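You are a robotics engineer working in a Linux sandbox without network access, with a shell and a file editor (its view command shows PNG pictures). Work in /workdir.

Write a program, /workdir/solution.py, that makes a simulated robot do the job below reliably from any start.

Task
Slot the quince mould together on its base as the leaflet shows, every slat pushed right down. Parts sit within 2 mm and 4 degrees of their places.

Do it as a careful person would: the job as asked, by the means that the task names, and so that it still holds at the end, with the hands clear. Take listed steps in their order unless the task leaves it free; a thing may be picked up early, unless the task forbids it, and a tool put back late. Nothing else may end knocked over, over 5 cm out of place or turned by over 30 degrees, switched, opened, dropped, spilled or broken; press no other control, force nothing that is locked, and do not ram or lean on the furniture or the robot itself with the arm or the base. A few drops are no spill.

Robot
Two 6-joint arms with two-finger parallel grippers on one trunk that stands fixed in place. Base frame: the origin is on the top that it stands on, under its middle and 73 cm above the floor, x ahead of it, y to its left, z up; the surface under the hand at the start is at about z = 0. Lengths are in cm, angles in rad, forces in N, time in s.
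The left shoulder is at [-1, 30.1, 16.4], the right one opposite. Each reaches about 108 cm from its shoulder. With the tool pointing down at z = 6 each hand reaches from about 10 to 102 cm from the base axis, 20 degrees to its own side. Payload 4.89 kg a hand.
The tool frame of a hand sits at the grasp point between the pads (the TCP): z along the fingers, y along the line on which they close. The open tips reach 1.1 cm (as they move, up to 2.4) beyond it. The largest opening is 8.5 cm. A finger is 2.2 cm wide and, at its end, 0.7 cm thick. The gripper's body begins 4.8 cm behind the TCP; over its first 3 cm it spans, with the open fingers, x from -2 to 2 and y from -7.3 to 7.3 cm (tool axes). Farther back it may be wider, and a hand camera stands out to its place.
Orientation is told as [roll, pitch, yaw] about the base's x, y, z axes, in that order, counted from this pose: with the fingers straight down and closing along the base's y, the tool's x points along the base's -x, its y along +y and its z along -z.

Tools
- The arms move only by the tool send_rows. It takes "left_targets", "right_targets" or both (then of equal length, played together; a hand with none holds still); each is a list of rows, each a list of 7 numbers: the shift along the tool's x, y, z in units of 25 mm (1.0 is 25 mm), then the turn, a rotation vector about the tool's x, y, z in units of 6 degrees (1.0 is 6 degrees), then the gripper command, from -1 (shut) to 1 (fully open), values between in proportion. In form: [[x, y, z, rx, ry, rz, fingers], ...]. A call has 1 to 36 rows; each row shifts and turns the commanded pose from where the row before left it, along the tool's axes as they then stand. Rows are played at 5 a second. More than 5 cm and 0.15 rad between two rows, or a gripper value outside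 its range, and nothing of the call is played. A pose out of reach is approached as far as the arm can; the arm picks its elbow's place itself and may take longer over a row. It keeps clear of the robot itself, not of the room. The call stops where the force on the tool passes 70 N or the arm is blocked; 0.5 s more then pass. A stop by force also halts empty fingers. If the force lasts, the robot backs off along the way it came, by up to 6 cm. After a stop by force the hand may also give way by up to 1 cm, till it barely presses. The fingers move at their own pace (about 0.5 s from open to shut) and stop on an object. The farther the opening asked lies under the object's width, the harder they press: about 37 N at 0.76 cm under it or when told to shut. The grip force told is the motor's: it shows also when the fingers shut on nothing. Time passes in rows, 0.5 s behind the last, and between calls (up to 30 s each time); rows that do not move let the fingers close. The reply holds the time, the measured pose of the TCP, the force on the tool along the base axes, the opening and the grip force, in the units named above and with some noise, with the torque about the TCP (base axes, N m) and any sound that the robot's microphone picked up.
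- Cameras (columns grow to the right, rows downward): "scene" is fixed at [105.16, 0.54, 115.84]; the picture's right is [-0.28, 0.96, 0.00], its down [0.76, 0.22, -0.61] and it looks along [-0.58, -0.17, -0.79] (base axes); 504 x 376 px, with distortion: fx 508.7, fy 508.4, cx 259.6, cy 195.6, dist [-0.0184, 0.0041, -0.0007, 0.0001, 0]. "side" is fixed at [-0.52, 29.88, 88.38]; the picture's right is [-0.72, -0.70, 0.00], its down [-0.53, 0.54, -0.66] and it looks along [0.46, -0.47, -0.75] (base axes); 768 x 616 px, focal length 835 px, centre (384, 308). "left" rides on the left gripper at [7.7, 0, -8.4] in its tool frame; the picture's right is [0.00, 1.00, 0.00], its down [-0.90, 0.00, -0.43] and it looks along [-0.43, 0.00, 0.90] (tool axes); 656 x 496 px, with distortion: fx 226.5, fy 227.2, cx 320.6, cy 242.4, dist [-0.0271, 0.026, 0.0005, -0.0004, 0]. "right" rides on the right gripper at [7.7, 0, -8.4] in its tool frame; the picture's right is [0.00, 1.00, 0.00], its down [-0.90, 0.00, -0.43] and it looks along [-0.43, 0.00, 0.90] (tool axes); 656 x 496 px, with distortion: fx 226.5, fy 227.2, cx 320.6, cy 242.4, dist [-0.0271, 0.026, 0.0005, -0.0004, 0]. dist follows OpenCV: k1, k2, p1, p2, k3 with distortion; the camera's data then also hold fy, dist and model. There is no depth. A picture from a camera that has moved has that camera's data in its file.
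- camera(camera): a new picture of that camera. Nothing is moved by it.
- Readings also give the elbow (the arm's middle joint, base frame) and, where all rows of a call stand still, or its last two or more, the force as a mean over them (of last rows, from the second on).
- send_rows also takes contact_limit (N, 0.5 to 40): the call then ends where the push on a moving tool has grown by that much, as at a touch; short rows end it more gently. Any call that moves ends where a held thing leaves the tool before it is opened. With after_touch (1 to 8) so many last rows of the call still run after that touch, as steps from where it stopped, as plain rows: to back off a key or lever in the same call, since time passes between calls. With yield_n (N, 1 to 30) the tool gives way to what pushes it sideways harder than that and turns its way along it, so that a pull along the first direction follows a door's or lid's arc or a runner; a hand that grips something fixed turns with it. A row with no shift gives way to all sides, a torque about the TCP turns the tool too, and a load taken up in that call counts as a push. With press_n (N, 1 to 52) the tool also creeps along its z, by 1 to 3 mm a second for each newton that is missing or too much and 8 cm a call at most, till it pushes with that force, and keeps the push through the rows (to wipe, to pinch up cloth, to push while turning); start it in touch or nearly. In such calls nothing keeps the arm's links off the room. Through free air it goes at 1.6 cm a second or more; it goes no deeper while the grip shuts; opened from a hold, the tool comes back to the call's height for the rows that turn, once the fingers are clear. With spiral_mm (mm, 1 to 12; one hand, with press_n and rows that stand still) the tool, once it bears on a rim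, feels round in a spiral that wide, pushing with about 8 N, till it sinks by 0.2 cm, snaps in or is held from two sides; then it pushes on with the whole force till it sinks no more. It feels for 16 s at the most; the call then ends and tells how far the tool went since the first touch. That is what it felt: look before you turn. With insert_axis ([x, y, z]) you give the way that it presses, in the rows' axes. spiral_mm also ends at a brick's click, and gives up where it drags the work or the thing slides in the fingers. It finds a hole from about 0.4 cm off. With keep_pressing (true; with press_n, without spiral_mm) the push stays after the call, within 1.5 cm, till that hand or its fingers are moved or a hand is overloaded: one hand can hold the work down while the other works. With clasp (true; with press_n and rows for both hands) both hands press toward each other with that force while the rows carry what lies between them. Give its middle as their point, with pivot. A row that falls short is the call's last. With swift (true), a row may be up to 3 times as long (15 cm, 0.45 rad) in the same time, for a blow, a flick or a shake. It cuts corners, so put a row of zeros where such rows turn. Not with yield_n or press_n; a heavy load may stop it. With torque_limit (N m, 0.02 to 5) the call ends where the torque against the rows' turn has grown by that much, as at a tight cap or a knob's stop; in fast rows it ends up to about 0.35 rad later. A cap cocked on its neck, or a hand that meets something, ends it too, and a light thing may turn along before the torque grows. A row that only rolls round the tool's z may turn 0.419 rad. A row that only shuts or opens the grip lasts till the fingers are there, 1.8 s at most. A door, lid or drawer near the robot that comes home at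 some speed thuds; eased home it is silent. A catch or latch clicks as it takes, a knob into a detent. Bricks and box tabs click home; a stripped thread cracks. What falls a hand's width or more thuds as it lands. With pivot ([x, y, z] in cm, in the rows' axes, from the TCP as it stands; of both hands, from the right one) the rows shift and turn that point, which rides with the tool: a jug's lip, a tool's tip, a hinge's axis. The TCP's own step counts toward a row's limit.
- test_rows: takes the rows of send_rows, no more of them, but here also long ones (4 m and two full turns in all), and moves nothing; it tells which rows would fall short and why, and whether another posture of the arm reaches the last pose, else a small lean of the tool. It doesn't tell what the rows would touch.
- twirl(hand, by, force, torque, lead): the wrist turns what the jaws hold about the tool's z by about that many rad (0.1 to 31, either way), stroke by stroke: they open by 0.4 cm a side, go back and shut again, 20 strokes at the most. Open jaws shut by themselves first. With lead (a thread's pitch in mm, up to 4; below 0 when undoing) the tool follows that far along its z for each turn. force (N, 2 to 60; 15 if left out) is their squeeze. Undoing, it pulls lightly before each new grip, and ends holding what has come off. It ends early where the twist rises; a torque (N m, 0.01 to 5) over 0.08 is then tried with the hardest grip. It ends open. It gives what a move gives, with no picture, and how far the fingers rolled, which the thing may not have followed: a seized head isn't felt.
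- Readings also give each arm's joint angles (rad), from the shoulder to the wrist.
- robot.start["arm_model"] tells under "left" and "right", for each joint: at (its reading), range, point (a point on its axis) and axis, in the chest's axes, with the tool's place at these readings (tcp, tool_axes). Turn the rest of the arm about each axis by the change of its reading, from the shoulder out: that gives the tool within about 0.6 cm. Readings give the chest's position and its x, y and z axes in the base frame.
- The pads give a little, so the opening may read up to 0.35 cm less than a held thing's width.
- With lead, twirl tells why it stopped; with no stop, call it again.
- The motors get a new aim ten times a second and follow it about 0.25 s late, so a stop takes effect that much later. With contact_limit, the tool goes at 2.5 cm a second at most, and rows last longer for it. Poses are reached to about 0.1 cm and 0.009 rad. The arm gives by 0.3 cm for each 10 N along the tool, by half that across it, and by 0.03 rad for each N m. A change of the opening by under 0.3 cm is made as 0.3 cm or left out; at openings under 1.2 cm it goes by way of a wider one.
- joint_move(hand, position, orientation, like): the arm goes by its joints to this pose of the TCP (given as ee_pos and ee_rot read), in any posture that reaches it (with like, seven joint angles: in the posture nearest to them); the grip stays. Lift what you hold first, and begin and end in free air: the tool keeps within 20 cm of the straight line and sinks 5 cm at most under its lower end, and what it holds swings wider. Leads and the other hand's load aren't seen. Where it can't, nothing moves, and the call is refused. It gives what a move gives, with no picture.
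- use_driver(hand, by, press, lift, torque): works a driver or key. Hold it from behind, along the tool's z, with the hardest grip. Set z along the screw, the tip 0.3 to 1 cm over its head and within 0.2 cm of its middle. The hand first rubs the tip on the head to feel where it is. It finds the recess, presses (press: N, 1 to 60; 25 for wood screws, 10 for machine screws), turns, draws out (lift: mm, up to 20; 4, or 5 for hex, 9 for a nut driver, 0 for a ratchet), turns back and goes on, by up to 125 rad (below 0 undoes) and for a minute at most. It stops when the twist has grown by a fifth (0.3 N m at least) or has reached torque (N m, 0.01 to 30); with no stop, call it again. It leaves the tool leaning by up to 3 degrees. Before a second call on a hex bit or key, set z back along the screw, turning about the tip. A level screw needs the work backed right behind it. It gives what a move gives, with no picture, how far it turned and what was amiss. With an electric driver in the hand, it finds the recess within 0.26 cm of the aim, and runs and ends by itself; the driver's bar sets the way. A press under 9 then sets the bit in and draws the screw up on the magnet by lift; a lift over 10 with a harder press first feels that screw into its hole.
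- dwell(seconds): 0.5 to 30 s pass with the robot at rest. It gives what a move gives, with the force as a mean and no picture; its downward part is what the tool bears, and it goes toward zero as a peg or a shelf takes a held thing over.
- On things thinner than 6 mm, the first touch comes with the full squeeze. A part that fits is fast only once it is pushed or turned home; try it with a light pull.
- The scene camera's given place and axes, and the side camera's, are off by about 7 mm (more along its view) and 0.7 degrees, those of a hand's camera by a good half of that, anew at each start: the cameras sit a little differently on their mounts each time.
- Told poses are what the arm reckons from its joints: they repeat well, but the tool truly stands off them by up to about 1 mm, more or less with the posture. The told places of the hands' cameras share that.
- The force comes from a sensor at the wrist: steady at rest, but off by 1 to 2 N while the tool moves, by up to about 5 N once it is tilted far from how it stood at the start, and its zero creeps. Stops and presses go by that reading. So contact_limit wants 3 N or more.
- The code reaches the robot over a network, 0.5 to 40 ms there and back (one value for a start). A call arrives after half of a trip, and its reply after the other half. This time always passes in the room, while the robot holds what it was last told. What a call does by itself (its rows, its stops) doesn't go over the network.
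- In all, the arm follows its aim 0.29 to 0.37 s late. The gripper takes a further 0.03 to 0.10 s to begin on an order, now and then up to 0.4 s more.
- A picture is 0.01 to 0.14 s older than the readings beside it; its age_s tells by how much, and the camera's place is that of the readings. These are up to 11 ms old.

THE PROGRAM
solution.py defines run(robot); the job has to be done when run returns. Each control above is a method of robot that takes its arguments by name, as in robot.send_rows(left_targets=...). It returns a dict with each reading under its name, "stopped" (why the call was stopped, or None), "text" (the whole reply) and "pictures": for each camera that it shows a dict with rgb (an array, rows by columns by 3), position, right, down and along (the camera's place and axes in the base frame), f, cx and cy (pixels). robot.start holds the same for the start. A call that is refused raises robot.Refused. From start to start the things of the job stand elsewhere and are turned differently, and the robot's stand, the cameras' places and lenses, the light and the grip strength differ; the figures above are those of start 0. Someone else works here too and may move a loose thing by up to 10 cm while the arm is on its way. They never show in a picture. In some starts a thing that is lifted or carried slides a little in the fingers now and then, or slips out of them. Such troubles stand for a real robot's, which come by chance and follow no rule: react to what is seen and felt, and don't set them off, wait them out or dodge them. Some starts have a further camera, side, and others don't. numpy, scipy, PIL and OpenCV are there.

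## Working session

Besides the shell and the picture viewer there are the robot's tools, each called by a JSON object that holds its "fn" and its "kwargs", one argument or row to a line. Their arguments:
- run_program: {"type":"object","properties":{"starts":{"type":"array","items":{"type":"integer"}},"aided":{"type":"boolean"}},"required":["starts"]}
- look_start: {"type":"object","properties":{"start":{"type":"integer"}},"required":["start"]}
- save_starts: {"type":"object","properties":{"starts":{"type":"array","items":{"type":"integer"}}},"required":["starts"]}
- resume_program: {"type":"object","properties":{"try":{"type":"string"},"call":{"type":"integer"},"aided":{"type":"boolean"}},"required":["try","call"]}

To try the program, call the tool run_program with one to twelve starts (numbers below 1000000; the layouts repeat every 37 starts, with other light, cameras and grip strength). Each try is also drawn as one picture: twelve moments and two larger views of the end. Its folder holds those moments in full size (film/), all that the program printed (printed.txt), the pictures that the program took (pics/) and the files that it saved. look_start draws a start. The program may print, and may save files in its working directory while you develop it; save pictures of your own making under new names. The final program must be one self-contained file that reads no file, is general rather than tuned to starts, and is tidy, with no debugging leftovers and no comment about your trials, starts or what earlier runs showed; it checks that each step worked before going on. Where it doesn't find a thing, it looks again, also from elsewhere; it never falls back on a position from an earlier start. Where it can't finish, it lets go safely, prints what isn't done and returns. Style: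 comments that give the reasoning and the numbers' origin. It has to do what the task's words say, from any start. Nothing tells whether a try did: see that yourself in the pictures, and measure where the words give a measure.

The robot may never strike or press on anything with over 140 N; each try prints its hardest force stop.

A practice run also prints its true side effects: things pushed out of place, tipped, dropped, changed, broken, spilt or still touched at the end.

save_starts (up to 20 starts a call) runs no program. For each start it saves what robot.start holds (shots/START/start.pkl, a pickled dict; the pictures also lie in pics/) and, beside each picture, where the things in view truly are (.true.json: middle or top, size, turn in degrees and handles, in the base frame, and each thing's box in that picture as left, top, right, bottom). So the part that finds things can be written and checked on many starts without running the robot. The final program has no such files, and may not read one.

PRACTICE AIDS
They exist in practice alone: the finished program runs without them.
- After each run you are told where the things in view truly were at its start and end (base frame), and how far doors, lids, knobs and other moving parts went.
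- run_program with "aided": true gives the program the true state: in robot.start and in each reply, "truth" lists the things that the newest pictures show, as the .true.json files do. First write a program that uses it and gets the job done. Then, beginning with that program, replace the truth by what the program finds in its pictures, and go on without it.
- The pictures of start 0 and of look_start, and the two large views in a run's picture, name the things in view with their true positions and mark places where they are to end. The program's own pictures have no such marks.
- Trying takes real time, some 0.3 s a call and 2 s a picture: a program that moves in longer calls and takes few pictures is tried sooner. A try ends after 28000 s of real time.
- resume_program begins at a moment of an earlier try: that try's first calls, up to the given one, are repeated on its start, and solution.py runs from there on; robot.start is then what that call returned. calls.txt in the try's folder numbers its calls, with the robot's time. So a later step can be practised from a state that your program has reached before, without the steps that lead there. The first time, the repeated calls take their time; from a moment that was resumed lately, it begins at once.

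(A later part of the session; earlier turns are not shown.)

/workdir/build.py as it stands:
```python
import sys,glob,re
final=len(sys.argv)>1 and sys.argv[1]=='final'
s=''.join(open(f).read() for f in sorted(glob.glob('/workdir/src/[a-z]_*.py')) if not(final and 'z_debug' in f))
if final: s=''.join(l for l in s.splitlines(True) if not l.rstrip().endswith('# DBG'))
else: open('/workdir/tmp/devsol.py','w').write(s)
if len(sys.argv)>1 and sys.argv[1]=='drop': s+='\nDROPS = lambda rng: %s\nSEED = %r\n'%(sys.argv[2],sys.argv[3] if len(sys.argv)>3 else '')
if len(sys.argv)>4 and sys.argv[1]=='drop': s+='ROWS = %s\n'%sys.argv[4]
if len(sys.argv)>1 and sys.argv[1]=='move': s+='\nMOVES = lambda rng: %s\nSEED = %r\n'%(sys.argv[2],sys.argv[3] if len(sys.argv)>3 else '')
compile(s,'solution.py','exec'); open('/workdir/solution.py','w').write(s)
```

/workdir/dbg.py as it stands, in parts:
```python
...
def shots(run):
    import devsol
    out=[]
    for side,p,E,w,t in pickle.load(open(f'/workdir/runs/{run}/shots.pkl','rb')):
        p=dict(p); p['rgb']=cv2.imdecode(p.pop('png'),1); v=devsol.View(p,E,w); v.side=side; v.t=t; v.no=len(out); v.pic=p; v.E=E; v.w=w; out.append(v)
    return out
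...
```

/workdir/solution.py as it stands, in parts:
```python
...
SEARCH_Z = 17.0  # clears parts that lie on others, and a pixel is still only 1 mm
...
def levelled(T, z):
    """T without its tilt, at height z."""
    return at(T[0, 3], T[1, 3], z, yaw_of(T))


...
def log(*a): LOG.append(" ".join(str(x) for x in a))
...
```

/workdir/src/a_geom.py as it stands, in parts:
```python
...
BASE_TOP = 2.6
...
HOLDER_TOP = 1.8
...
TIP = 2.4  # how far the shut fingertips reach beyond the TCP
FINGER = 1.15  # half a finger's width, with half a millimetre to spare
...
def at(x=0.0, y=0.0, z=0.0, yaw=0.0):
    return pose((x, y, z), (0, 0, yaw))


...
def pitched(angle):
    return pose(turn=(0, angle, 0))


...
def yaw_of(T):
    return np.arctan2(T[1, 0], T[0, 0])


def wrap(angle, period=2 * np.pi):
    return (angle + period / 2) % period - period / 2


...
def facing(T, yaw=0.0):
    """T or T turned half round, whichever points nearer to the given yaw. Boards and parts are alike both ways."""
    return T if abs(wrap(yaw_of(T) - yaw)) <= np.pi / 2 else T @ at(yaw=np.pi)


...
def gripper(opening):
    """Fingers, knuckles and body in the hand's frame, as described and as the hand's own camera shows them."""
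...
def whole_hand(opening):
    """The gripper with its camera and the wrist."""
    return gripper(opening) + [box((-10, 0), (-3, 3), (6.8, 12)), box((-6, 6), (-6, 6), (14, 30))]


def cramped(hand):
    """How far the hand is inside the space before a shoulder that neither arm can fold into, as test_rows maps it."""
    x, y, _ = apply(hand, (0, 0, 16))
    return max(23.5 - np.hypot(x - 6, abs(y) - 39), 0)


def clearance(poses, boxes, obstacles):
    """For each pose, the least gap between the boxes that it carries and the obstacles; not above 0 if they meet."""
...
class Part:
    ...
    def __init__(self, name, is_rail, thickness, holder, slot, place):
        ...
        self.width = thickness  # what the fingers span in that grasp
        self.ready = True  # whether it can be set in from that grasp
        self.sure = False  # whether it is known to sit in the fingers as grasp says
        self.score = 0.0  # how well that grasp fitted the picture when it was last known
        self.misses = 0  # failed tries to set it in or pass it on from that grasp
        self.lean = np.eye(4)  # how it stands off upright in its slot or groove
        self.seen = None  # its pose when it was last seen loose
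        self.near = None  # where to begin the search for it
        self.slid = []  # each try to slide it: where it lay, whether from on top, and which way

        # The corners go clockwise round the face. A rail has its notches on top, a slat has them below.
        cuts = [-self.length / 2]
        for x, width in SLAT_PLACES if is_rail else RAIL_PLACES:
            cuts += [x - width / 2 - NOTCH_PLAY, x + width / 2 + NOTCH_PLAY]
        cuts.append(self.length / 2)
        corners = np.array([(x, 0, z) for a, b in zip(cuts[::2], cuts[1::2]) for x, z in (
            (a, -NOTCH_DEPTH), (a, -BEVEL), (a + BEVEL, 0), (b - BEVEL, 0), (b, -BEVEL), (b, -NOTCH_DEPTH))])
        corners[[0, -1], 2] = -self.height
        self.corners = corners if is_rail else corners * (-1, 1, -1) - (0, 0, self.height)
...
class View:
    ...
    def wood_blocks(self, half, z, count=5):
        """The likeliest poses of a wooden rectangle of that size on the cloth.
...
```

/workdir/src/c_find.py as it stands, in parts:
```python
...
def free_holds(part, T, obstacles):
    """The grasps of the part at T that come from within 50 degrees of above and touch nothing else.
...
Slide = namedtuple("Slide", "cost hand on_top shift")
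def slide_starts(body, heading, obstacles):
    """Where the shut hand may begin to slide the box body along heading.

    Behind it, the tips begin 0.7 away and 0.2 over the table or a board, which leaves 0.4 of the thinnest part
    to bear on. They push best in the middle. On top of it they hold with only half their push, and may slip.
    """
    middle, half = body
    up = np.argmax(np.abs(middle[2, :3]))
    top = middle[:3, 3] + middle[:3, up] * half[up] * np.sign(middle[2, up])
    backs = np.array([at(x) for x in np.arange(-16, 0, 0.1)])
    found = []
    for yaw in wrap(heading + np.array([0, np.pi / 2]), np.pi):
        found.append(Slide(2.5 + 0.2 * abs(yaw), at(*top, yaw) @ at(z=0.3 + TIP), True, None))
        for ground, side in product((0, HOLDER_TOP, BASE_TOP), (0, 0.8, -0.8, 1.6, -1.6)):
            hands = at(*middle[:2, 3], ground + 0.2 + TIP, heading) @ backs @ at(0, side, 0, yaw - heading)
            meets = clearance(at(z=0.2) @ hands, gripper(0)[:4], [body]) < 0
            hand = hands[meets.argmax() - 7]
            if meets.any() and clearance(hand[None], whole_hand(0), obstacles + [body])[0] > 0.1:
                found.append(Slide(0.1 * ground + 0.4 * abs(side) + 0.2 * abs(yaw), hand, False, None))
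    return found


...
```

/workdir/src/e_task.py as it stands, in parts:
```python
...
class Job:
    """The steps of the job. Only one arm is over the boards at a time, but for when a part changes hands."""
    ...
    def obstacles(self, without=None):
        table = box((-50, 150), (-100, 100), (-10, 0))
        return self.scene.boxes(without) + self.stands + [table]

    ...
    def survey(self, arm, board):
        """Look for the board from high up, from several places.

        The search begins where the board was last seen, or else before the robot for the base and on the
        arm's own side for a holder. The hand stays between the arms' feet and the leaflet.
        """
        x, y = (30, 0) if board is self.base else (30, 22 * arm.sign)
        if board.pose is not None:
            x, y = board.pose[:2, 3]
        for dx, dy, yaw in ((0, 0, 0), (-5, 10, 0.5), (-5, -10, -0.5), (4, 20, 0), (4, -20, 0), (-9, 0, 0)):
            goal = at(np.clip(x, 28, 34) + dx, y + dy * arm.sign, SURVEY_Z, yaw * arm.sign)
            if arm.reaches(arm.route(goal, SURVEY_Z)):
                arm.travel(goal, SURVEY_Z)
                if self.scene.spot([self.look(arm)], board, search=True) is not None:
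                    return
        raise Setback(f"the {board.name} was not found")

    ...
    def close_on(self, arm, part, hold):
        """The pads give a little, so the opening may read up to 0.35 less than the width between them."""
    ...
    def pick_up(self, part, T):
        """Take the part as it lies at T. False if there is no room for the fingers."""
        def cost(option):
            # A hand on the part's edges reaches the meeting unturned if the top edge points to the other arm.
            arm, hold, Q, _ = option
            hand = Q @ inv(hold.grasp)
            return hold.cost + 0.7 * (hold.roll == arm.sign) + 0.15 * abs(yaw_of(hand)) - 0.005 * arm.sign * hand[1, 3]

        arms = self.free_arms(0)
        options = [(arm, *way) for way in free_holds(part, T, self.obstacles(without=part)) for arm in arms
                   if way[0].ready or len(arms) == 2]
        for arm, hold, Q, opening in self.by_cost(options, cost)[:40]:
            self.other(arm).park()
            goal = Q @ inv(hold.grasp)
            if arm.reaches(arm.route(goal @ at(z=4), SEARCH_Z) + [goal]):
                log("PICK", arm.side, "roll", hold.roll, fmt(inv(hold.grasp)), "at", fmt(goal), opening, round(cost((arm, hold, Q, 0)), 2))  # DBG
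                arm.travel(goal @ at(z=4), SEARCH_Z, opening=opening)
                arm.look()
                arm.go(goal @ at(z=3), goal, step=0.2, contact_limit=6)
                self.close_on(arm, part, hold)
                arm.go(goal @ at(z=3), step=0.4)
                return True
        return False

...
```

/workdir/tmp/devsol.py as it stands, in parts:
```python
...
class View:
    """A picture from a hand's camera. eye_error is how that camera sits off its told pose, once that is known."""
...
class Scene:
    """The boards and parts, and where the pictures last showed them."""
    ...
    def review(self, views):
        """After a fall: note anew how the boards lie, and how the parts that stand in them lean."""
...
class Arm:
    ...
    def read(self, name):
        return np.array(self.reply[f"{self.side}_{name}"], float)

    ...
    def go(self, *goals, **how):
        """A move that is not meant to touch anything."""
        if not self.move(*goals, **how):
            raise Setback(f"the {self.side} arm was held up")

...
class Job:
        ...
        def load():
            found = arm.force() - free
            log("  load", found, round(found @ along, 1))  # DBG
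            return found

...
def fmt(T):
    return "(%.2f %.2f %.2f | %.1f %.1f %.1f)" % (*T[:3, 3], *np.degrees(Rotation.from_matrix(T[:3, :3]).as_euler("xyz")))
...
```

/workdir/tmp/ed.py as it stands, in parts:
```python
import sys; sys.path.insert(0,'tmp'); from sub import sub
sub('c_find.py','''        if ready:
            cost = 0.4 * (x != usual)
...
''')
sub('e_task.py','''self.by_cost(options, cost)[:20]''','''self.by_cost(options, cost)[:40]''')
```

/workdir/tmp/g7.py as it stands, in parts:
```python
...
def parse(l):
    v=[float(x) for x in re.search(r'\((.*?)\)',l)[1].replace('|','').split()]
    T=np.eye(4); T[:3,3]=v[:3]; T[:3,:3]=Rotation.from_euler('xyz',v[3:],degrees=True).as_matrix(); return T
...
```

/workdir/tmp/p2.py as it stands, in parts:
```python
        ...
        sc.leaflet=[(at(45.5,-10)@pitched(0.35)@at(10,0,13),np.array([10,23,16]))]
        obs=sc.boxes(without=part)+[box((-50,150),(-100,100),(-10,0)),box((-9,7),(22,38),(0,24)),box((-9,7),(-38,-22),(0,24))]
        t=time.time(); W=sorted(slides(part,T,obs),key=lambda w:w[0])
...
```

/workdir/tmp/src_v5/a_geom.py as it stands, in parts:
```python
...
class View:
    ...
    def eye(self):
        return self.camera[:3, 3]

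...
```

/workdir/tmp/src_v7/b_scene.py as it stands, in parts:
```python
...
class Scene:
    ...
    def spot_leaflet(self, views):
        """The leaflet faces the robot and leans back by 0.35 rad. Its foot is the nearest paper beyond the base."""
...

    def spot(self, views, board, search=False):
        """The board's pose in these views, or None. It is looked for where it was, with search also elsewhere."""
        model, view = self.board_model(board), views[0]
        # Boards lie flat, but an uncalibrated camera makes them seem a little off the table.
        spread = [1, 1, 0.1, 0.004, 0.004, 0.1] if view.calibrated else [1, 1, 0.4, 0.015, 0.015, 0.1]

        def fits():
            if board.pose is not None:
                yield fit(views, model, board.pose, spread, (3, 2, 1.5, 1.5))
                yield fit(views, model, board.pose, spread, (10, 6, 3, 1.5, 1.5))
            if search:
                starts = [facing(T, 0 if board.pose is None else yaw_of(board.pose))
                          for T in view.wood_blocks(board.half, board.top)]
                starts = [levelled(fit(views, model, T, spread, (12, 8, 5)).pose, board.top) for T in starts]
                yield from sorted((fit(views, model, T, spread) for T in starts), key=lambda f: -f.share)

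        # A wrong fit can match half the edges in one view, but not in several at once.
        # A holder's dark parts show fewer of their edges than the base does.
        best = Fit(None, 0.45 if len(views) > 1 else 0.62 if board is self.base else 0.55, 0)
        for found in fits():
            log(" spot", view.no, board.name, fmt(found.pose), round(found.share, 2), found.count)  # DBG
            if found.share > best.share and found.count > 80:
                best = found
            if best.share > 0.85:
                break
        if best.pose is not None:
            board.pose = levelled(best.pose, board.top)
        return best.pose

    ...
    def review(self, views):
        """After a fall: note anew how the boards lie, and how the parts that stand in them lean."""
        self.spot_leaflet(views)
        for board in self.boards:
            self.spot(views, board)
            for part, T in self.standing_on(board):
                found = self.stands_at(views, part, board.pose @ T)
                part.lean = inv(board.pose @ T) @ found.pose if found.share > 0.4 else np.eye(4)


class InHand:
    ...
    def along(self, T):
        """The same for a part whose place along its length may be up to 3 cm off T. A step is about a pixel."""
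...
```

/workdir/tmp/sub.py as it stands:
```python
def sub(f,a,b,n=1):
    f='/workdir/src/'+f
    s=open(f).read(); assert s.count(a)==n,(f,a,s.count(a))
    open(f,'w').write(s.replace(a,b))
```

```bash
cd /workdir && grep -E "spot.*slat holder" runs/040_start81/log.txt | sed -n '1,14p' | cut -c1-120; sed -n 1,40p tmp/bench.py
```

```text
 spot 5 slat holder (35.09 -36.78 1.80 | 0.1 0.1 3.9) 0.94 637
 spot 32 slat holder (35.11 -36.75 1.78 | -0.1 -0.0 3.9) 0.96 542
 spot 33 slat holder (35.10 -36.75 1.81 | 0.0 0.0 3.9) 0.87 361
 spot 35 slat holder (35.14 -36.83 1.77 | -0.0 -0.0 3.8) 0.76 2447
 spot 35 slat holder (35.14 -36.83 1.77 | -0.0 -0.0 3.8) 0.76 2445
 spot 41 slat holder (35.09 -36.79 1.74 | -0.2 0.0 3.9) 0.71 3094
 spot 41 slat holder (35.09 -36.79 1.74 | -0.2 0.0 3.9) 0.71 3094
 spot 48 slat holder (34.91 -37.05 1.77 | -0.4 -0.1 3.7) 0.09 1478
 spot 48 slat holder (34.90 -37.06 1.77 | -0.3 -0.1 3.7) 0.1 1468
 spot 55 slat holder (34.95 -37.06 1.76 | -0.4 -0.1 3.7) 0.04 1566
 spot 55 slat holder (34.90 -37.06 1.76 | -0.4 -0.1 3.7) 0.04 1560
 spot 62 slat holder (34.90 -37.06 1.75 | -0.1 -0.1 3.7) 0.04 1830
 spot 62 slat holder (34.85 -37.07 1.75 | -0.1 -0.1 3.7) 0.04 1801
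 spot 69 slat holder (35.03 -37.04 1.77 | -0.1 -0.1 3.7) 0.02 1832
# replay every search of the aided runs; usage: bench.py NAME [run:j ...]
import sys,re,time,ast,glob,os,resource; sys.path.insert(0,'/workdir'); sys.path.insert(0,'/workdir/tmp')
os.environ['OMP_NUM_THREADS']=os.environ['OPENBLAS_NUM_THREADS']='1'
from dbg import *
import devsol as D
from devsol import *
def load(run,j=0):
    st=pickle.load(open(f'/workdir/runs/{run}/states.pkl','rb'))[j]
    raw=pickle.load(open(f'/workdir/runs/{run}/shots.pkl','rb')); views=[]
    for k in range(st['shot'],st['shot']+st.get('n',5)):
        side,p,E,w,t=raw[k]; p=dict(p); p['rgb']=cv2.imdecode(p.pop('png'),1); v=View(p,E,w); v.no=k; views.append(v)
    sc=Scene()
    for b,T in zip(sc.boards,st['boards']): b.pose=T
    for p,w,s in zip(sc.parts,st['where'],st.get('seen',[None]*7)): p.where=w; p.seen=s
    sc.boards=[b for b in sc.boards if b.pose is not None]; sc.review(views)
    tr=[]
    for l in open(f'/workdir/runs/{run}/log.txt'):
        if l.startswith('T ') and views[0].no<=int(l.split()[1])<=views[-1].no:
            tr+=[q for q in ast.literal_eval(l[l.index('['):]) if q not in tr]
    return sc,views,sc.parts[st['part']],tr
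def centre(part,T): return (T@at(z=-part.height/2))[:3,3]
def desc(part,T): return '%s yaw %.0f tilt %.0f'%(centre(part,T).round(1),np.degrees(wrap(yaw_of(T),np.pi)),np.degrees(np.arccos(T[2,2])))
def truth_of(sc,part,tr):
    kind=' '.join(part.name.split()[-2:]); known=[b[0][:3,3] for b in sc.boxes(without=part)]
    c=[q for q in tr if q[0]==kind and min(norm(k-q[1]) for k in known)>1]
    return max(c,key=lambda q:min(norm(k-q[1]) for k in known)) if c else None
def good(part,T,q): return bool(q and norm(centre(part,T)-q[1])<0.4 and abs(np.degrees(np.arccos(T[2,2]))-q[3])<7)
def one(a):
    cv2.setNumThreads(1); run,j=a.split(':'); j=int(j)
    try: sc,views,part,tr=load(run,j)
    except Exception as e: return dict(a=a,line=f'ERR {a} {e!r}')
    t=time.time(); s=Search(sc,views,part)
    T,score=s.best([B@Q@at(z=h) for B,Q in ((sc.base.pose,part.place),(part.holder.pose,part.slot)) for h in (0,0.5)]); q=truth_of(sc,part,tr)
    P,Q=s.all; ok=np.array([good(part,p,q) for p in P]); mid=np.mean([v.eye for v in views],0)
    others=[p.box(U) for p,U in sc.poses(part)]
    gap=clearance(P,[part.box(np.eye(4))],others)
    far=np.array([not q or norm(centre(part,p)-q[1])>2.5 for p in P])
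    d=norm(mid[:2]-q[1][:2]) if q else 99
    line=('ok  ' if good(part,T,q) else 'BAD ')+f"{a} {part.name} {desc(part,T)} s {score:.3f} true {max([*Q[ok],-1]):.3f} far {max([*Q[far],-1]):.3f} gap {gap[Q.argmax()]:.1f} dist {d:.0f} {q[1:] if q else None} {time.time()-t:.0f}s {resource.getrusage(0).ru_maxrss//1000}M"
    return dict(a=a,line=line,P=P,Q=Q,ok=ok,gap=gap,far=far,q=q,d=d,name=part.name)
```

```bash
cd /workdir && python3 - <<'EOF'
import sys
sys.path.insert(0,'tmp')
from sub import sub
sub('b_scene.py', '''    def spot(self, views, board, search=False):
        """The board's pose in these views, or None. It is looked for where it was, with search also elsewhere."""''',
'''    def spot(self, views, board, search=0.0):
        """The board's pose in these views, or None. It is looked for where it was, then up to search from there."""''')
sub('b_scene.py', '''                starts = [facing(T, 0 if board.pose is None else yaw_of(board.pose))
                          for T in view.wood_blocks(board.half, board.top)]
''', '''                last = np.eye(4) if board.pose is None else board.pose
                starts = [facing(T, yaw_of(last)) for T in view.wood_blocks(board.half, board.top)
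                          if norm((T - last)[:2, 3]) < search]
''')
sub('b_scene.py', '''        """After a fall: note anew how the boards lie, and how the parts that stand in them lean."""
        self.spot_leaflet(views)
        for board in self.boards:
            self.spot(views, board)
''', '''        """After a fall: note anew how the boards lie, which may be 10 off by now, and how their parts lean."""
        self.spot_leaflet(views)
        for board in self.boards:
            if self.spot(views, board) is None:
                self.spot(views, board, search=12)
''')
s=open('src/e_task.py').read(); print(s.count('search=True')); open('src/e_task.py','w').write(s.replace('search=True','search=np.inf'))
sub('a_geom.py', '''        self.slid = []  # each try to slide it: where it lay, whether from on top, and which way
''', '''        self.slid = []  # each try to slide it: where it lay, whether from on top, and which way
        self.in_vain = []  # the hand's poses in the tries to pick it up that failed
''')
sub('e_task.py', '''        """Take the part as it lies at T. False if there is no room for the fingers."""''',
'''        """Take the part as it lies at T, but not in a way that has failed. False if there is no such way."""''')
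sub('e_task.py', '''        options = [(arm, *way) for way in free_holds(part, T, self.obstacles(without=part)) for arm in arms
                   if way[0].ready or len(arms) == 2]
''', '''        options = [(arm, hold, Q, opening) for hold, Q, opening in free_holds(part, T, self.obstacles(without=part))
                   for arm in arms if (hold.ready or len(arms) == 2)
                   and not any(np.allclose(Q @ inv(hold.grasp), hand, atol=0.12) for hand in part.in_vain)]
''')
sub('e_task.py', '''                arm.go(goal @ at(z=3), goal, step=0.2, contact_limit=6)
                self.close_on(arm, part, hold)
''', '''                part.in_vain.append(goal)
                arm.go(goal @ at(z=3), goal, step=0.2, contact_limit=6)
                self.close_on(arm, part, hold)
                part.in_vain.clear()
''')
sub('c_find.py', '''    to bear on. They push best in the middle. On top of it they hold with only half their push, and may slip.
    """
    middle, half = body
    up = np.argmax(np.abs(middle[2, :3]))
    top = middle[:3, 3] + middle[:3, up] * half[up] * np.sign(middle[2, up])
    backs = np.array([at(x) for x in np.arange(-16, 0, 0.1)])
    found = []
    for yaw in wrap(heading + np.array([0, np.pi / 2]), np.pi):
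        found.append(Slide(2.5 + 0.2 * abs(yaw), at(*top, yaw) @ at(z=0.3 + TIP), True, None))
        for ground, side in product((0, HOLDER_TOP, BASE_TOP), (0, 0.8, -0.8, 1.6, -1.6)):
            hands = at(*middle[:2, 3], ground + 0.2 + TIP, heading) @ backs @ at(0, side, 0, yaw - heading)
            meets = clearance(at(z=0.2) @ hands, gripper(0)[:4], [body]) < 0
            hand = hands[meets.argmax() - 7]
            if meets.any() and clearance(hand[None], whole_hand(0), obstacles + [body])[0] > 0.1:
                found.append(Slide(0.1 * ground + 0.4 * abs(side) + 0.2 * abs(yaw), hand, False, None))
    return found
''', '''    to bear on. They push best in the middle. On top of it they hold with only half their push. That does for
    a part on the cloth, but one on a board is likely to take the board along.
    """
    middle, half = body
    up = np.argmax(np.abs(middle[2, :3]))
    top = middle[:3, 3] + middle[:3, up] * half[up] * np.sign(middle[2, up])
    on_board = middle[2, 3] - np.abs(middle[2, :3]) @ half > 1
    backs = at(*middle[:2, 3], 0.2, heading) @ np.array([at(x) for x in np.arange(-16, 0, 0.1)])
    found = []
    for yaw in wrap(heading + np.array([0, np.pi / 2]), np.pi):
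        found.append(Slide(2.5 + 6 * on_board + 0.2 * abs(yaw), at(*top, yaw) @ at(z=0.3 + TIP), True, None))
        for ground, side, lean in product((0, HOLDER_TOP, BASE_TOP), (0, 0.8, -0.8, 1.6, -1.6), (0, 0.3)):
            tips = backs @ at(0, side, ground + FINGER * np.sin(lean), -heading)
            hands = tips @ pitched(lean) @ at(0, 0, TIP, yaw)
            meets = clearance(at(z=0.2) @ hands, gripper(0)[:4], [body]) < 0
            hand = hands[meets.argmax() - 7]
            if meets.any() and clearance(hand[None], whole_hand(0), obstacles + [body])[0] > 0.1:
                cost = 0.1 * ground + 0.4 * abs(side) + 0.2 * abs(yaw) + 2 * lean + cramped(hand)
                found.append(Slide(cost, hand, False, None))
    return found
''')
EOF
grep -n "levelled(end, SEARCH_Z)" src/e_task.py
sed -i 's|box((-9,7),(22,38),(0,24)),box((-9,7),(-38,-22),(0,24))|box((-2,14),(34,50),(0,24)),box((-2,14),(-50,-34),(0,24)),box((-13,8),(-6,6),(0,90))|' tmp/p2.py
python3 build.py && python3 tmp/p2.py 040_start81 040_start84 039_start82 2>&1 | head -40
```

```text
3
416:                if arm.reaches(arm.route(way.hand, SEARCH_Z) + [end, levelled(end, SEARCH_Z)]):
040_start81 1 first thin slat [ 34.56 -36.57   2.1   90.     0.     3.8 ] holds [] ways 135 7s
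     3.1 False (25.99 -37.19 4.63 | 1.2 17.1 4.0) [8.681 0.577]
     3.3 False (43.84 -35.95 4.40 | 0.0 0.0 3.8) [-6.186 -0.411]
040_start81 2 first thin slat [  38.5   -36.56    2.1   -90.      0.   -176.  ] holds [] ways 89 7s
     1.9 False (29.22 -37.21 4.40 | 0.0 0.0 4.0) [3.691 0.258]
     11.2 False (38.23 -32.77 4.40 | 0.0 0.0 4.0) [ 0.209 -2.993]
040_start84 0 first side rail [ 21.71   5.87   0.5   90.     0.   179.5 ] holds [] ways 29 3s
     4.6 True (21.71 5.87 3.70 | 0.0 0.0 -0.5) [ 8.7   -0.076]
     11.0 False (35.01 5.75 2.60 | 0.0 0.0 -0.5) [-3.     0.026]
040_start84 1 first side rail [ 24.59   5.82   0.5   90.     0.   179.5 ] holds [] ways 28 3s
     4.2 True (24.59 5.82 3.70 | 0.0 0.0 -0.5) [ 6.2   -0.054]
     7.7 False (37.89 5.70 2.60 | 0.0 0.0 -0.5) [-3.7    0.032]
040_start84 2 first side rail [ 20.87   5.82   0.5  -90.     0.    -0.5 ] holds [] ways 29 3s
     5.0 True (20.87 5.82 3.70 | 0.0 0.0 -0.5) [11.7   -0.102]
     11.0 False (34.17 5.70 2.60 | 0.0 0.0 -0.5) [-3.     0.026]
040_start84 3 first side rail [ 18.56   5.83   0.5   90.     0.   179.3 ] holds [] ways 97 6s
     5.0 True (18.56 5.83 3.70 | 0.0 0.0 -0.7) [11.699 -0.143]
     6.9 False (31.86 5.67 2.60 | 0.0 0.0 -0.7) [-11.699   0.143]
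039_start82 2 second thin slat [ 28.15 -26.35   1.69  52.     2.     0.1 ] holds [] ways 105 7s
     8.3 False (37.45 -26.33 4.40 | 0.0 0.0 0.1) [-3.7   -0.006]
     9.3 False (19.66 -26.37 5.43 | 0.0 17.2 0.1) [8.7   0.015]
039_start82 3 second thin slat [ 27.8  -26.29   1.65  51.5    1.8   -0.4 ] holds [] ways 104 7s
     8.4 False (37.10 -26.35 4.40 | 0.0 0.0 -0.4) [-3.7    0.026]
     9.6 False (19.51 -26.23 5.43 | 17.2 0.1 89.6) [ 8.7   -0.061]
039_start82 4 second thin slat [ 28.65 -26.55   1.52  56.2    1.5   -0.4 ] holds [] ways 59 6s
     8.2 False (37.95 -26.61 4.40 | 0.0 0.0 -0.4) [-3.7    0.026]
     9.7 True (28.66 -26.38 4.47 | 0.0 0.0 -0.4) [ 8.7   -0.061]
039_start82 5 second thin slat [ 27.07 -26.73   1.32  56.5    0.5   -0.6 ] holds [] ways 67 6s
     8.7 False (36.37 -26.83 4.40 | 0.0 0.0 -0.6) [-3.7    0.039]
     9.7 True (27.07 -26.56 4.27 | 0.0 0.0 -0.6) [ 8.7   -0.091]
```

```bash
cd /workdir && cat > tmp/r1.py <<'EOF'
# replay review() on recorded states; print boards whose pose changes by more than 0.4
import sys,glob,pickle,os,time; sys.path.insert(0,'/workdir'); sys.path.insert(0,'/workdir/tmp')
os.environ['OMP_NUM_THREADS']=os.environ['OPENBLAS_NUM_THREADS']='1'
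from dbg import *
import devsol as D
from devsol import *
cv2.setNumThreads(1)
def one(a):
    run,j=a; st=pickle.load(open(f'/workdir/runs/{run}/states.pkl','rb'))[j]
    raw=pickle.load(open(f'/workdir/runs/{run}/shots.pkl','rb')); views=[]
    for k in range(st['shot'],st['shot']+st.get('n',5)):
        side,p,E,w,t=raw[k]; p=dict(p); p['rgb']=cv2.imdecode(p.pop('png'),1); v=View(p,E,w); v.no=k; views.append(v)
    sc=Scene()
    for b,T in zip(sc.boards,st['boards']): b.pose=T
    for p,w in zip(sc.parts,st['where']): p.where=w
    out=[]; t=time.time()
    for b,T in zip(sc.boards,st['boards']):
        if T is None or sc.spot(views,b) is not None: continue
        r=sc.spot(views,b,search=12)
        out.append(f"{b.name}: "+("none" if r is None else f"{fmt(T)}->{fmt(b.pose)}"))
    return run,j,out,round(time.time()-t)
cases=[]
for d in sorted(glob.glob('/workdir/runs/03[4-9]_*')+glob.glob('/workdir/runs/040_*')):
    if os.path.exists(d+'/states.pkl'):
        n=len(pickle.load(open(d+'/states.pkl','rb'))); cases+=[(os.path.basename(d),j) for j in range(min(n,3))]
from multiprocessing import Pool
none=0
with Pool(2) as P:
    for run,j,out,t in P.imap(one,cases):
        none+=sum(o.endswith('none') for o in out)
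        if any(not o.endswith('none') for o in out): print(run,j,[o for o in out if not o.endswith('none')],t,flush=True)
print(len(cases),'cases; searches without a find:',none)
EOF
sleep 20; timeout 540 python3 tmp/r1.py
```

```text
040_start81 2 ['slat holder: (35.09 -36.79 1.80 | 0.0 0.0 3.9)->(38.33 -36.84 1.80 | 0.0 0.0 3.7)'] 4
86 cases; searches without a find: 5
```

```bash
cd /workdir && python3 - <<'EOF'
import sys
sys.path.insert(0,'tmp')
from sub import sub
sub('e_task.py', '''[end, levelled(end, SEARCH_Z)]):''', '''[end, at(z=SEARCH_Z - end[2, 3]) @ end]):''')
EOF
cat > tmp/putdown.py <<'EOF'
_ho = Job.hand_over
def hand_over(self, giver, part):
    if not getattr(part, "forced", False):
        part.forced = True; part.misses = 2; log("DELIBERATE PUT DOWN", part.name); return
    _ho(self, giver, part)
Job.hand_over = hand_over
EOF
python3 build.py drop "rng.sample(range(7),2)" c7a "(3,7)" && cat tmp/putdown.py >> solution.py; rm -rf tmp/src_v7; cp -r src tmp/src_v7; echo built
```

```text
built
```

{"fn": "run_program", "kwargs": {
  "starts": [81,74,76,79],
  "aided": true
}}

```text
start 81: the program ran to its end; ended at 578 s after 347 calls; force stops 0; side effects: none; picture: runs/041_start81/film.png
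truly, at the start (base frame, cm): mould base middle [33.4, -7.2, 1.3], turned -98.0 degrees; side rail middle [32.6, 21.2, 3.4], turned 0.0 degrees; middle rail middle [32.6, 16.4, 3.4], turned 0.0 degrees; side rail middle [32.6, 11.6, 3.4], turned 0.0 degrees; end slat middle [34.5, -29.5, 3.1], turned 4.0 degrees; thin slat middle [34.8, -34.3, 3.1], turned 4.0 degrees; thin slat middle [35.2, -39.1, 3.1], turned 4.0 degrees; end slat middle [35.5, -43.8, 3.1], turned 4.0 degrees; mould leaflet middle [56.3, -8.7, 13.3], turned -91.0 degrees; slat holder middle [35.0, -36.7, 0.9], turned -86.0 degrees; rail holder middle [32.6, 16.4, 0.9], turned -90.0 degrees
truly, at the end (base frame, cm): mould base middle [33.4, -7.3, 1.3], turned -98.0 degrees; side rail middle [27.9, -6.6, 4.5], turned 82.0 degrees; middle rail middle [33.4, -7.3, 4.5], turned 82.0 degrees; side rail middle [38.9, -8.0, 4.5], turned 82.0 degrees; end slat middle [32.2, -16.6, 4.9], turned -7.0 degrees; thin slat middle [33.0, -10.4, 4.9], turned -8.0 degrees; thin slat middle [33.8, -4.2, 4.9], turned -8.0 degrees; end slat middle [34.6, 1.9, 4.9], turned -8.0 degrees; slat holder middle [35.0, -36.9, 0.9], turned -87.0 degrees

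start 74: the program ran to its end; ended at 952 s after 518 calls; force stops 0; side effects: none; picture: runs/041_start74/film.png
truly, at the start (base frame, cm): mould base middle [35.1, -8.9, 1.3], turned -87.0 degrees; side rail middle [32.6, 21.2, 3.4], turned 0.0 degrees; middle rail middle [32.6, 16.4, 3.4], turned 0.0 degrees; side rail middle [32.6, 11.6, 3.4], turned 0.0 degrees; end slat middle [34.3, -29.6, 3.1], turned 0.0 degrees; thin slat middle [34.4, -34.4, 3.1], turned 0.0 degrees; thin slat middle [34.4, -39.2, 3.1], turned 0.0 degrees; end slat middle [34.4, -44.0, 3.1], turned 0.0 degrees; mould leaflet middle [55.5, -10.0, 13.3], turned -90.0 degrees; slat holder middle [34.4, -36.8, 0.9], turned -90.0 degrees; rail holder middle [32.6, 16.4, 0.9], turned -90.0 degrees
truly, at the end (base frame, cm): mould base middle [35.1, -8.9, 1.3], turned -87.0 degrees; side rail middle [40.7, -8.6, 4.5], turned -87.0 degrees; middle rail middle [35.1, -8.8, 4.5], turned -87.0 degrees; side rail middle [29.5, -9.1, 4.5], turned -87.0 degrees; end slat middle [34.6, 0.5, 4.9], turned 3.0 degrees; thin slat middle [34.9, -5.8, 4.9], turned 3.0 degrees; thin slat middle [35.2, -11.9, 4.9], turned 3.0 degrees; end slat middle [35.6, -18.1, 4.9], turned 3.0 degrees; slat holder middle [34.4, -36.7, 0.9], turned -90.0 degrees

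start 76: the program ran to its end; ended at 627 s after 354 calls; force stops 0; side effects: none; picture: runs/041_start76/film.png
truly, at the start (base frame, cm): mould base middle [34.3, -6.3, 1.3], turned -89.0 degrees; side rail middle [32.6, 21.2, 3.4], turned 0.0 degrees; middle rail middle [32.6, 16.4, 3.4], turned 0.0 degrees; side rail middle [32.6, 11.6, 3.4], turned 0.0 degrees; end slat middle [33.4, -27.7, 3.1], turned -10.0 degrees; thin slat middle [32.6, -32.4, 3.1], turned -10.0 degrees; thin slat middle [31.8, -37.2, 3.1], turned -10.0 degrees; end slat middle [31.0, -41.9, 3.1], turned -10.0 degrees; mould leaflet middle [55.7, -9.3, 13.3], turned -90.0 degrees; rail holder middle [32.6, 16.4, 0.9], turned -90.0 degrees
truly, at the end (base frame, cm): mould base middle [34.3, -6.3, 1.3], turned -89.0 degrees; side rail middle [39.9, -6.2, 4.5], turned -89.0 degrees; middle rail middle [34.3, -6.2, 4.5], turned -89.0 degrees; side rail middle [28.7, -6.3, 4.5], turned -89.0 degrees; end slat middle [34.2, 3.1, 4.9], turned 1.0 degrees; thin slat middle [34.3, -3.2, 4.9], turned 1.0 degrees; thin slat middle [34.3, -9.4, 4.9], turned 1.0 degrees; end slat middle [34.4, -15.6, 4.9], turned 0.0 degrees; slat holder middle [32.2, -34.8, 0.9], turned -100.0 degrees

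start 79: the program ran to its end; ended at 749 s after 406 calls; force stops 0; side effects: none; picture: runs/041_start79/film.png
truly, at the start (base frame, cm): mould base middle [34.2, -10.3, 1.3], turned -104.0 degrees; side rail middle [37.6, 21.2, 3.4], turned 0.0 degrees; middle rail middle [37.6, 16.4, 3.4], turned 0.0 degrees; side rail middle [37.6, 11.6, 3.4], turned 0.0 degrees; end slat middle [38.7, -30.2, 3.1], turned -2.0 degrees; thin slat middle [38.5, -35.0, 3.1], turned -2.0 degrees; thin slat middle [38.3, -39.8, 3.1], turned -2.0 degrees; end slat middle [38.1, -44.6, 3.1], turned -2.0 degrees; mould leaflet middle [60.5, -10.0, 13.3], turned -90.0 degrees; rail holder middle [37.6, 16.4, 0.9], turned -90.0 degrees; slat holder middle [38.4, -37.4, 0.9], turned -92.0 degrees
truly, at the end (base frame, cm): mould base middle [34.2, -10.4, 1.3], turned -104.0 degrees; side rail middle [28.7, -9.0, 4.5], turned 76.0 degrees; middle rail middle [34.2, -10.4, 4.5], turned 76.0 degrees; side rail middle [39.6, -11.8, 4.5], turned 76.0 degrees; end slat middle [31.8, -19.4, 4.9], turned -14.0 degrees; thin slat middle [33.3, -13.4, 4.9], turned -14.0 degrees; thin slat middle [34.9, -7.4, 4.9], turned -14.0 degrees; end slat middle [36.5, -1.4, 4.9], turned -15.0 degrees; slat holder middle [38.4, -37.4, 0.9], turned -92.0 degrees
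```

```bash
cd /workdir; for s in 81 74 76 79; do echo == $s; grep -E "SETBACK|FOUND|PICK|SLIDE|MEET|DELIB|missed|NOTE" runs/041_start$s/log.txt | cut -c1-125; done
```

```text
== 81
DELIBERATE DROP at row 4 of 11
SETBACK Setback('the first thin slat slipped out of the fingers')
FOUND first thin slat [35, 36, 37, 38, 39, 40] (34.93 -34.58 3.06 | 4.1 0.2 -176.4) 0.08
FOUND first thin slat [41, 42, 43, 44, 45, 46] (34.96 -34.41 3.02 | 0.1 0.1 3.4) 0.072
PICK right roll 0 (2.40 0.00 -0.47 | 0.0 0.0 0.0) at (37.31 -34.30 4.85 | -4.1 -0.2 3.6) 2.4 -1.05
DELIBERATE DROP at row 4 of 9
SETBACK Setback('the first end slat slipped out of the fingers')
FOUND first end slat [70, 71, 72, 73, 74, 75] (34.82 -28.74 4.13 | -0.2 0.0 2.5) 0.123
PICK right roll 0 (2.40 0.00 -0.46 | 0.0 0.0 0.0) at (37.22 -28.63 5.92 | -0.2 0.0 2.5) 2.8 -1.04
== 74
DELIBERATE DROP at row 7 of 16
SETBACK Setback('the second side rail slipped out of the fingers')
FOUND second side rail [28, 29, 30, 31, 32, 33] (34.19 6.15 2.86 | -83.9 1.5 170.2) 0.176
PICK left roll -1 (6.20 1.46 -2.60 | -90.0 0.0 0.0) at (40.29 5.25 4.46 | -6.1 -1.5 -9.8) 7.0 0.78
DELIBERATE PUT DOWN second side rail
FOUND second side rail [36, 37, 38, 39, 40, 41] (29.84 35.99 0.50 | -90.0 0.0 180.0) 0.258
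PICK left roll -1 (6.20 1.61 -2.60 | -90.0 0.0 0.0) at (36.04 35.98 2.11 | -0.0 0.0 -0.0) 7.0 0.65
MEET left (34.20 1.14 26.14 | -45.0 0.0 0.0) taker roll 0 (0.00 0.00 -0.66 | 0.0 0.0 0.0) (28.00 -1.37 26.37 | 45.0 0.0 0.0)
DELIBERATE DROP at row 6 of 13
SETBACK Setback('the first thin slat slipped out of the fingers')
FOUND first thin slat [59, 60, 61, 62, 63, 64] (34.54 -24.51 0.30 | 90.0 0.0 -177.3) 0.126
SLIDE right False (43.86 -24.87 2.60 | 0.0 0.0 2.7) [-8.69  -0.415 -0.   ] 2.8
FOUND first thin slat [66, 67, 68, 69, 70, 71] (26.53 -24.52 0.30 | 90.0 0.0 -179.6) 0.173
PICK right roll 1 (-2.96 -2.17 -2.25 | 90.0 0.0 17.2) at (23.57 -24.54 2.47 | 0.0 17.2 0.4) 6.3 2.04
DELIBERATE PUT DOWN first thin slat
FOUND first thin slat [74, 75, 76, 77, 78, 79] (39.54 37.71 0.30 | 90.0 0.0 179.4) 0.227
PICK right roll 1 (-2.40 -1.93 -2.25 | 90.0 0.0 0.0) at (37.14 37.74 2.23 | 0.0 -0.0 -0.6) 6.3 0.9
NOTE 589.1 heard thud
SETBACK Setback('the first thin slat slipped out of the fingers')
FOUND first thin slat [81, 82, 83, 84, 85, 86] (36.93 35.99 0.30 | 90.0 0.0 176.7) 0.218
PICK right roll 1 (-2.40 -2.08 -2.25 | 90.0 0.0 0.0) at (34.53 36.12 2.38 | 0.0 -0.0 -3.3) 6.3 0.96
MEET right (25.60 -1.47 26.47 | 45.0 0.0 0.0) taker roll 0 (2.40 0.00 -0.47 | 0.0 0.0 0.0) (30.40 1.26 26.26 | -45.0 0.0 0.0)
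SETBACK Setback('the second thin slat did not enter the notches')
== 76
DELIBERATE DROP at row 6 of 16
SETBACK Setback('the middle rail slipped out of the fingers')
FOUND middle rail [15, 16, 17, 18, 19, 20] (33.40 6.03 2.90 | 90.0 0.0 -12.5) 0.17
PICK left roll -1 (6.20 1.81 -2.60 | -90.0 0.0 0.0) at (39.45 4.68 4.71 | 0.0 0.0 -12.5) 7.0 0.84
DELIBERATE PUT DOWN middle rail
FOUND middle rail [23, 24, 25, 26, 27, 28] (29.95 36.03 0.30 | 90.0 0.0 -0.3) 0.239
PICK left roll -1 (7.30 1.81 -2.60 | -90.0 0.0 0.0) at (37.25 35.99 2.11 | 0.0 0.0 -0.3) 7.0 0.68
MEET left (35.30 1.28 26.28 | -45.0 0.0 0.0) taker roll 0 (0.00 0.00 -0.67 | 0.0 0.0 0.0) (28.00 -1.37 26.37 | 45.0 0.0 0.0)
DELIBERATE DROP at row 3 of 12
SETBACK Setback('the second end slat slipped out of the fingers')
FOUND second end slat [75, 76, 77, 78, 79, 80] (31.08 -41.93 3.01 | -0.0 -0.0 -10.2) 0.091
PICK right roll 0 (2.40 0.00 -0.46 | 0.0 0.0 0.0) at (33.44 -42.35 4.81 | -0.0 -0.0 -10.2) 2.8 -1.09
== 79
DELIBERATE DROP at row 7 of 15
SETBACK Setback('the middle rail slipped out of the fingers')
FOUND middle rail [15, 16, 17, 18, 19, 20] (35.91 5.18 2.62 | 86.4 2.1 15.6) 0.178
PICK left roll -1 (-7.30 1.66 -2.60 | -90.0 0.0 0.0) at (28.91 3.33 4.55 | -3.6 2.1 15.6) 7.0 0.83
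DELIBERATE PUT DOWN middle rail
FOUND middle rail [23, 24, 25, 26, 27, 28] (41.31 38.06 0.30 | -90.0 0.0 -179.7) 0.224
PICK left roll -1 (6.20 1.81 -2.60 | -90.0 0.0 0.0) at (47.51 38.09 2.11 | 0.0 0.0 0.3) 7.0 0.64
MEET left (34.20 1.28 26.28 | -45.0 0.0 0.0) taker roll 0 (0.00 0.00 -0.67 | 0.0 0.0 0.0) (28.00 -1.37 26.37 | 45.0 0.0 0.0)
DELIBERATE DROP at row 6 of 15
SETBACK Setback('the second side rail slipped out of the fingers')
FOUND second side rail [50, 51, 52, 53, 54, 55] (35.19 12.81 2.30 | 90.0 0.0 -154.3) 0.177
PICK right roll 1 (-6.20 -1.76 -2.60 | 90.0 0.0 0.0) at (29.60 10.13 4.06 | -0.0 0.0 25.7) 7.0 1.0
DELIBERATE PUT DOWN second side rail
FOUND second side rail [58, 59, 60, 61, 62, 63] (36.21 36.11 0.50 | 90.0 0.0 -179.8) 0.237
PICK right roll 1 (7.30 -1.61 -2.60 | 90.0 0.0 0.0) at (43.51 36.13 2.11 | -0.0 -0.0 0.2) 7.0 1.04
MEET right (35.30 -1.14 26.14 | 45.0 0.0 0.0) taker roll 0 (0.00 0.00 -0.66 | 0.0 0.0 0.0) (28.00 1.37 26.37 | -45.0 0.0 0.0)
```

```bash
cd /workdir && rm -rf tmp/src_v7 && cp -r src tmp/src_v7 && python3 build.py final && wc -l solution.py && awk 'length>120 {print FILENAME": "FNR": "length}' solution.py; grep -nE "log\(|DBG|fmt\(|\.no\b|truth|pickle|open\(|start [0-9]|trial|practice|\btry [0-9]" solution.py; python3 - <<'EOF'
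import ast,re,collections
src=open('/workdir/solution.py').read(); t=ast.parse(src)
words=collections.Counter(re.findall(r'[A-Za-z_]\w*',src))
names=set()
for n in ast.walk(t):
    if isinstance(n,(ast.FunctionDef,ast.ClassDef)): names.add(n.name)
    if isinstance(n,(ast.Import,ast.ImportFrom)): names|={a.asname or a.name for a in n.names}
    if isinstance(n,ast.Attribute) and isinstance(n.ctx,ast.Store): names.add(n.attr)
for n in t.body:
    if isinstance(n,ast.Assign): names|={x.id for x in ast.walk(n) if isinstance(x,ast.Name) and isinstance(x.ctx,ast.Store)}
print('once only:',[k for k in names if words[k]<2])
for f in ast.walk(t):
    if isinstance(f,ast.FunctionDef):
        st={x.id for x in ast.walk(f) if isinstance(x,ast.Name) and isinstance(x.ctx,ast.Store)}|{a.arg for a in f.args.args}
        ld={x.id for x in ast.walk(f) if isinstance(x,ast.Name) and isinstance(x.ctx,ast.Load)}
        if st-ld-{'_','self'}: print(f.name,st-ld-{'_','self'})
EOF
tail -45 solution.py
```

```text
1785 solution.py
469:        ratio = np.log(smooth[..., 0] / smooth[..., 1])
once only: []
scores {'seen'}
            self.inspected &= len(todo) > 1
        elif due or len(holding) == 2:  # to take it anew, or to free a hand
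            self.put_down(holding[(due or list(holding))[0]])
        else:
            self.take(todo[0])
        return True

    def back_out(self):
        """Draw the hands back along their fingers, an empty one first in case it is round a held part.

        Far over on the other side, the other arm may be in the way of that. Then the hand moves toward its own.
        """
        for arm in sorted(self.arms, key=lambda arm: arm.held is not None):
            if not arm.parked:
                with suppress(Setback):
                    if not arm.move(arm.aim @ at(z=6), step=1):
                        arm.move(at(y=5 * arm.sign) @ arm.aim, step=0.4, contact_limit=4)

    def run(self):
        """The job takes 16 steps if all goes well, and a fall adds about five."""
        for arm in self.arms:
            with suppress(Setback):  # A hand may start over the leaflet, so it leaves well above that.
                arm.travel(arm.rest, SURVEY_Z + 8, opening=0)
        for _ in range(80):
            try:
                if not self.step():
                    return
            except Setback as setback:
                self.setbacks += 1
                self.back_out()
                if self.setbacks > 20:
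                    raise
        raise Trouble("too many tries")


def run(robot):
    job = Job(robot)
    try:
        job.run()
    except (Trouble, Setback, robot.Refused) as trouble:
        for arm in job.arms:
            with suppress(Trouble, Setback, robot.Refused):
                job.put_down(arm)
        missing = ", ".join(part.name for part in job.scene.todo())
        print(f"Not done: {trouble}.", f"Not in place: {missing}." if missing else "The mould is unchecked.")
```

```bash
cd /workdir && python3 - <<'EOF'
import sys
sys.path.insert(0,'tmp')
from sub import sub
sub('e_task.py', '''            except Setback as setback:
                log("SETBACK", repr(setback))  # DBG
''', '''            except Setback:
                log("SETBACK", repr(__import__("sys").exc_info()[1]))  # DBG
''')
EOF
python3 build.py final && cp solution.py tmp/final_v7.py && md5sum solution.py
```

```text
0fa62b6bae4ad667f240c9c4d23e6fc4  solution.py
```

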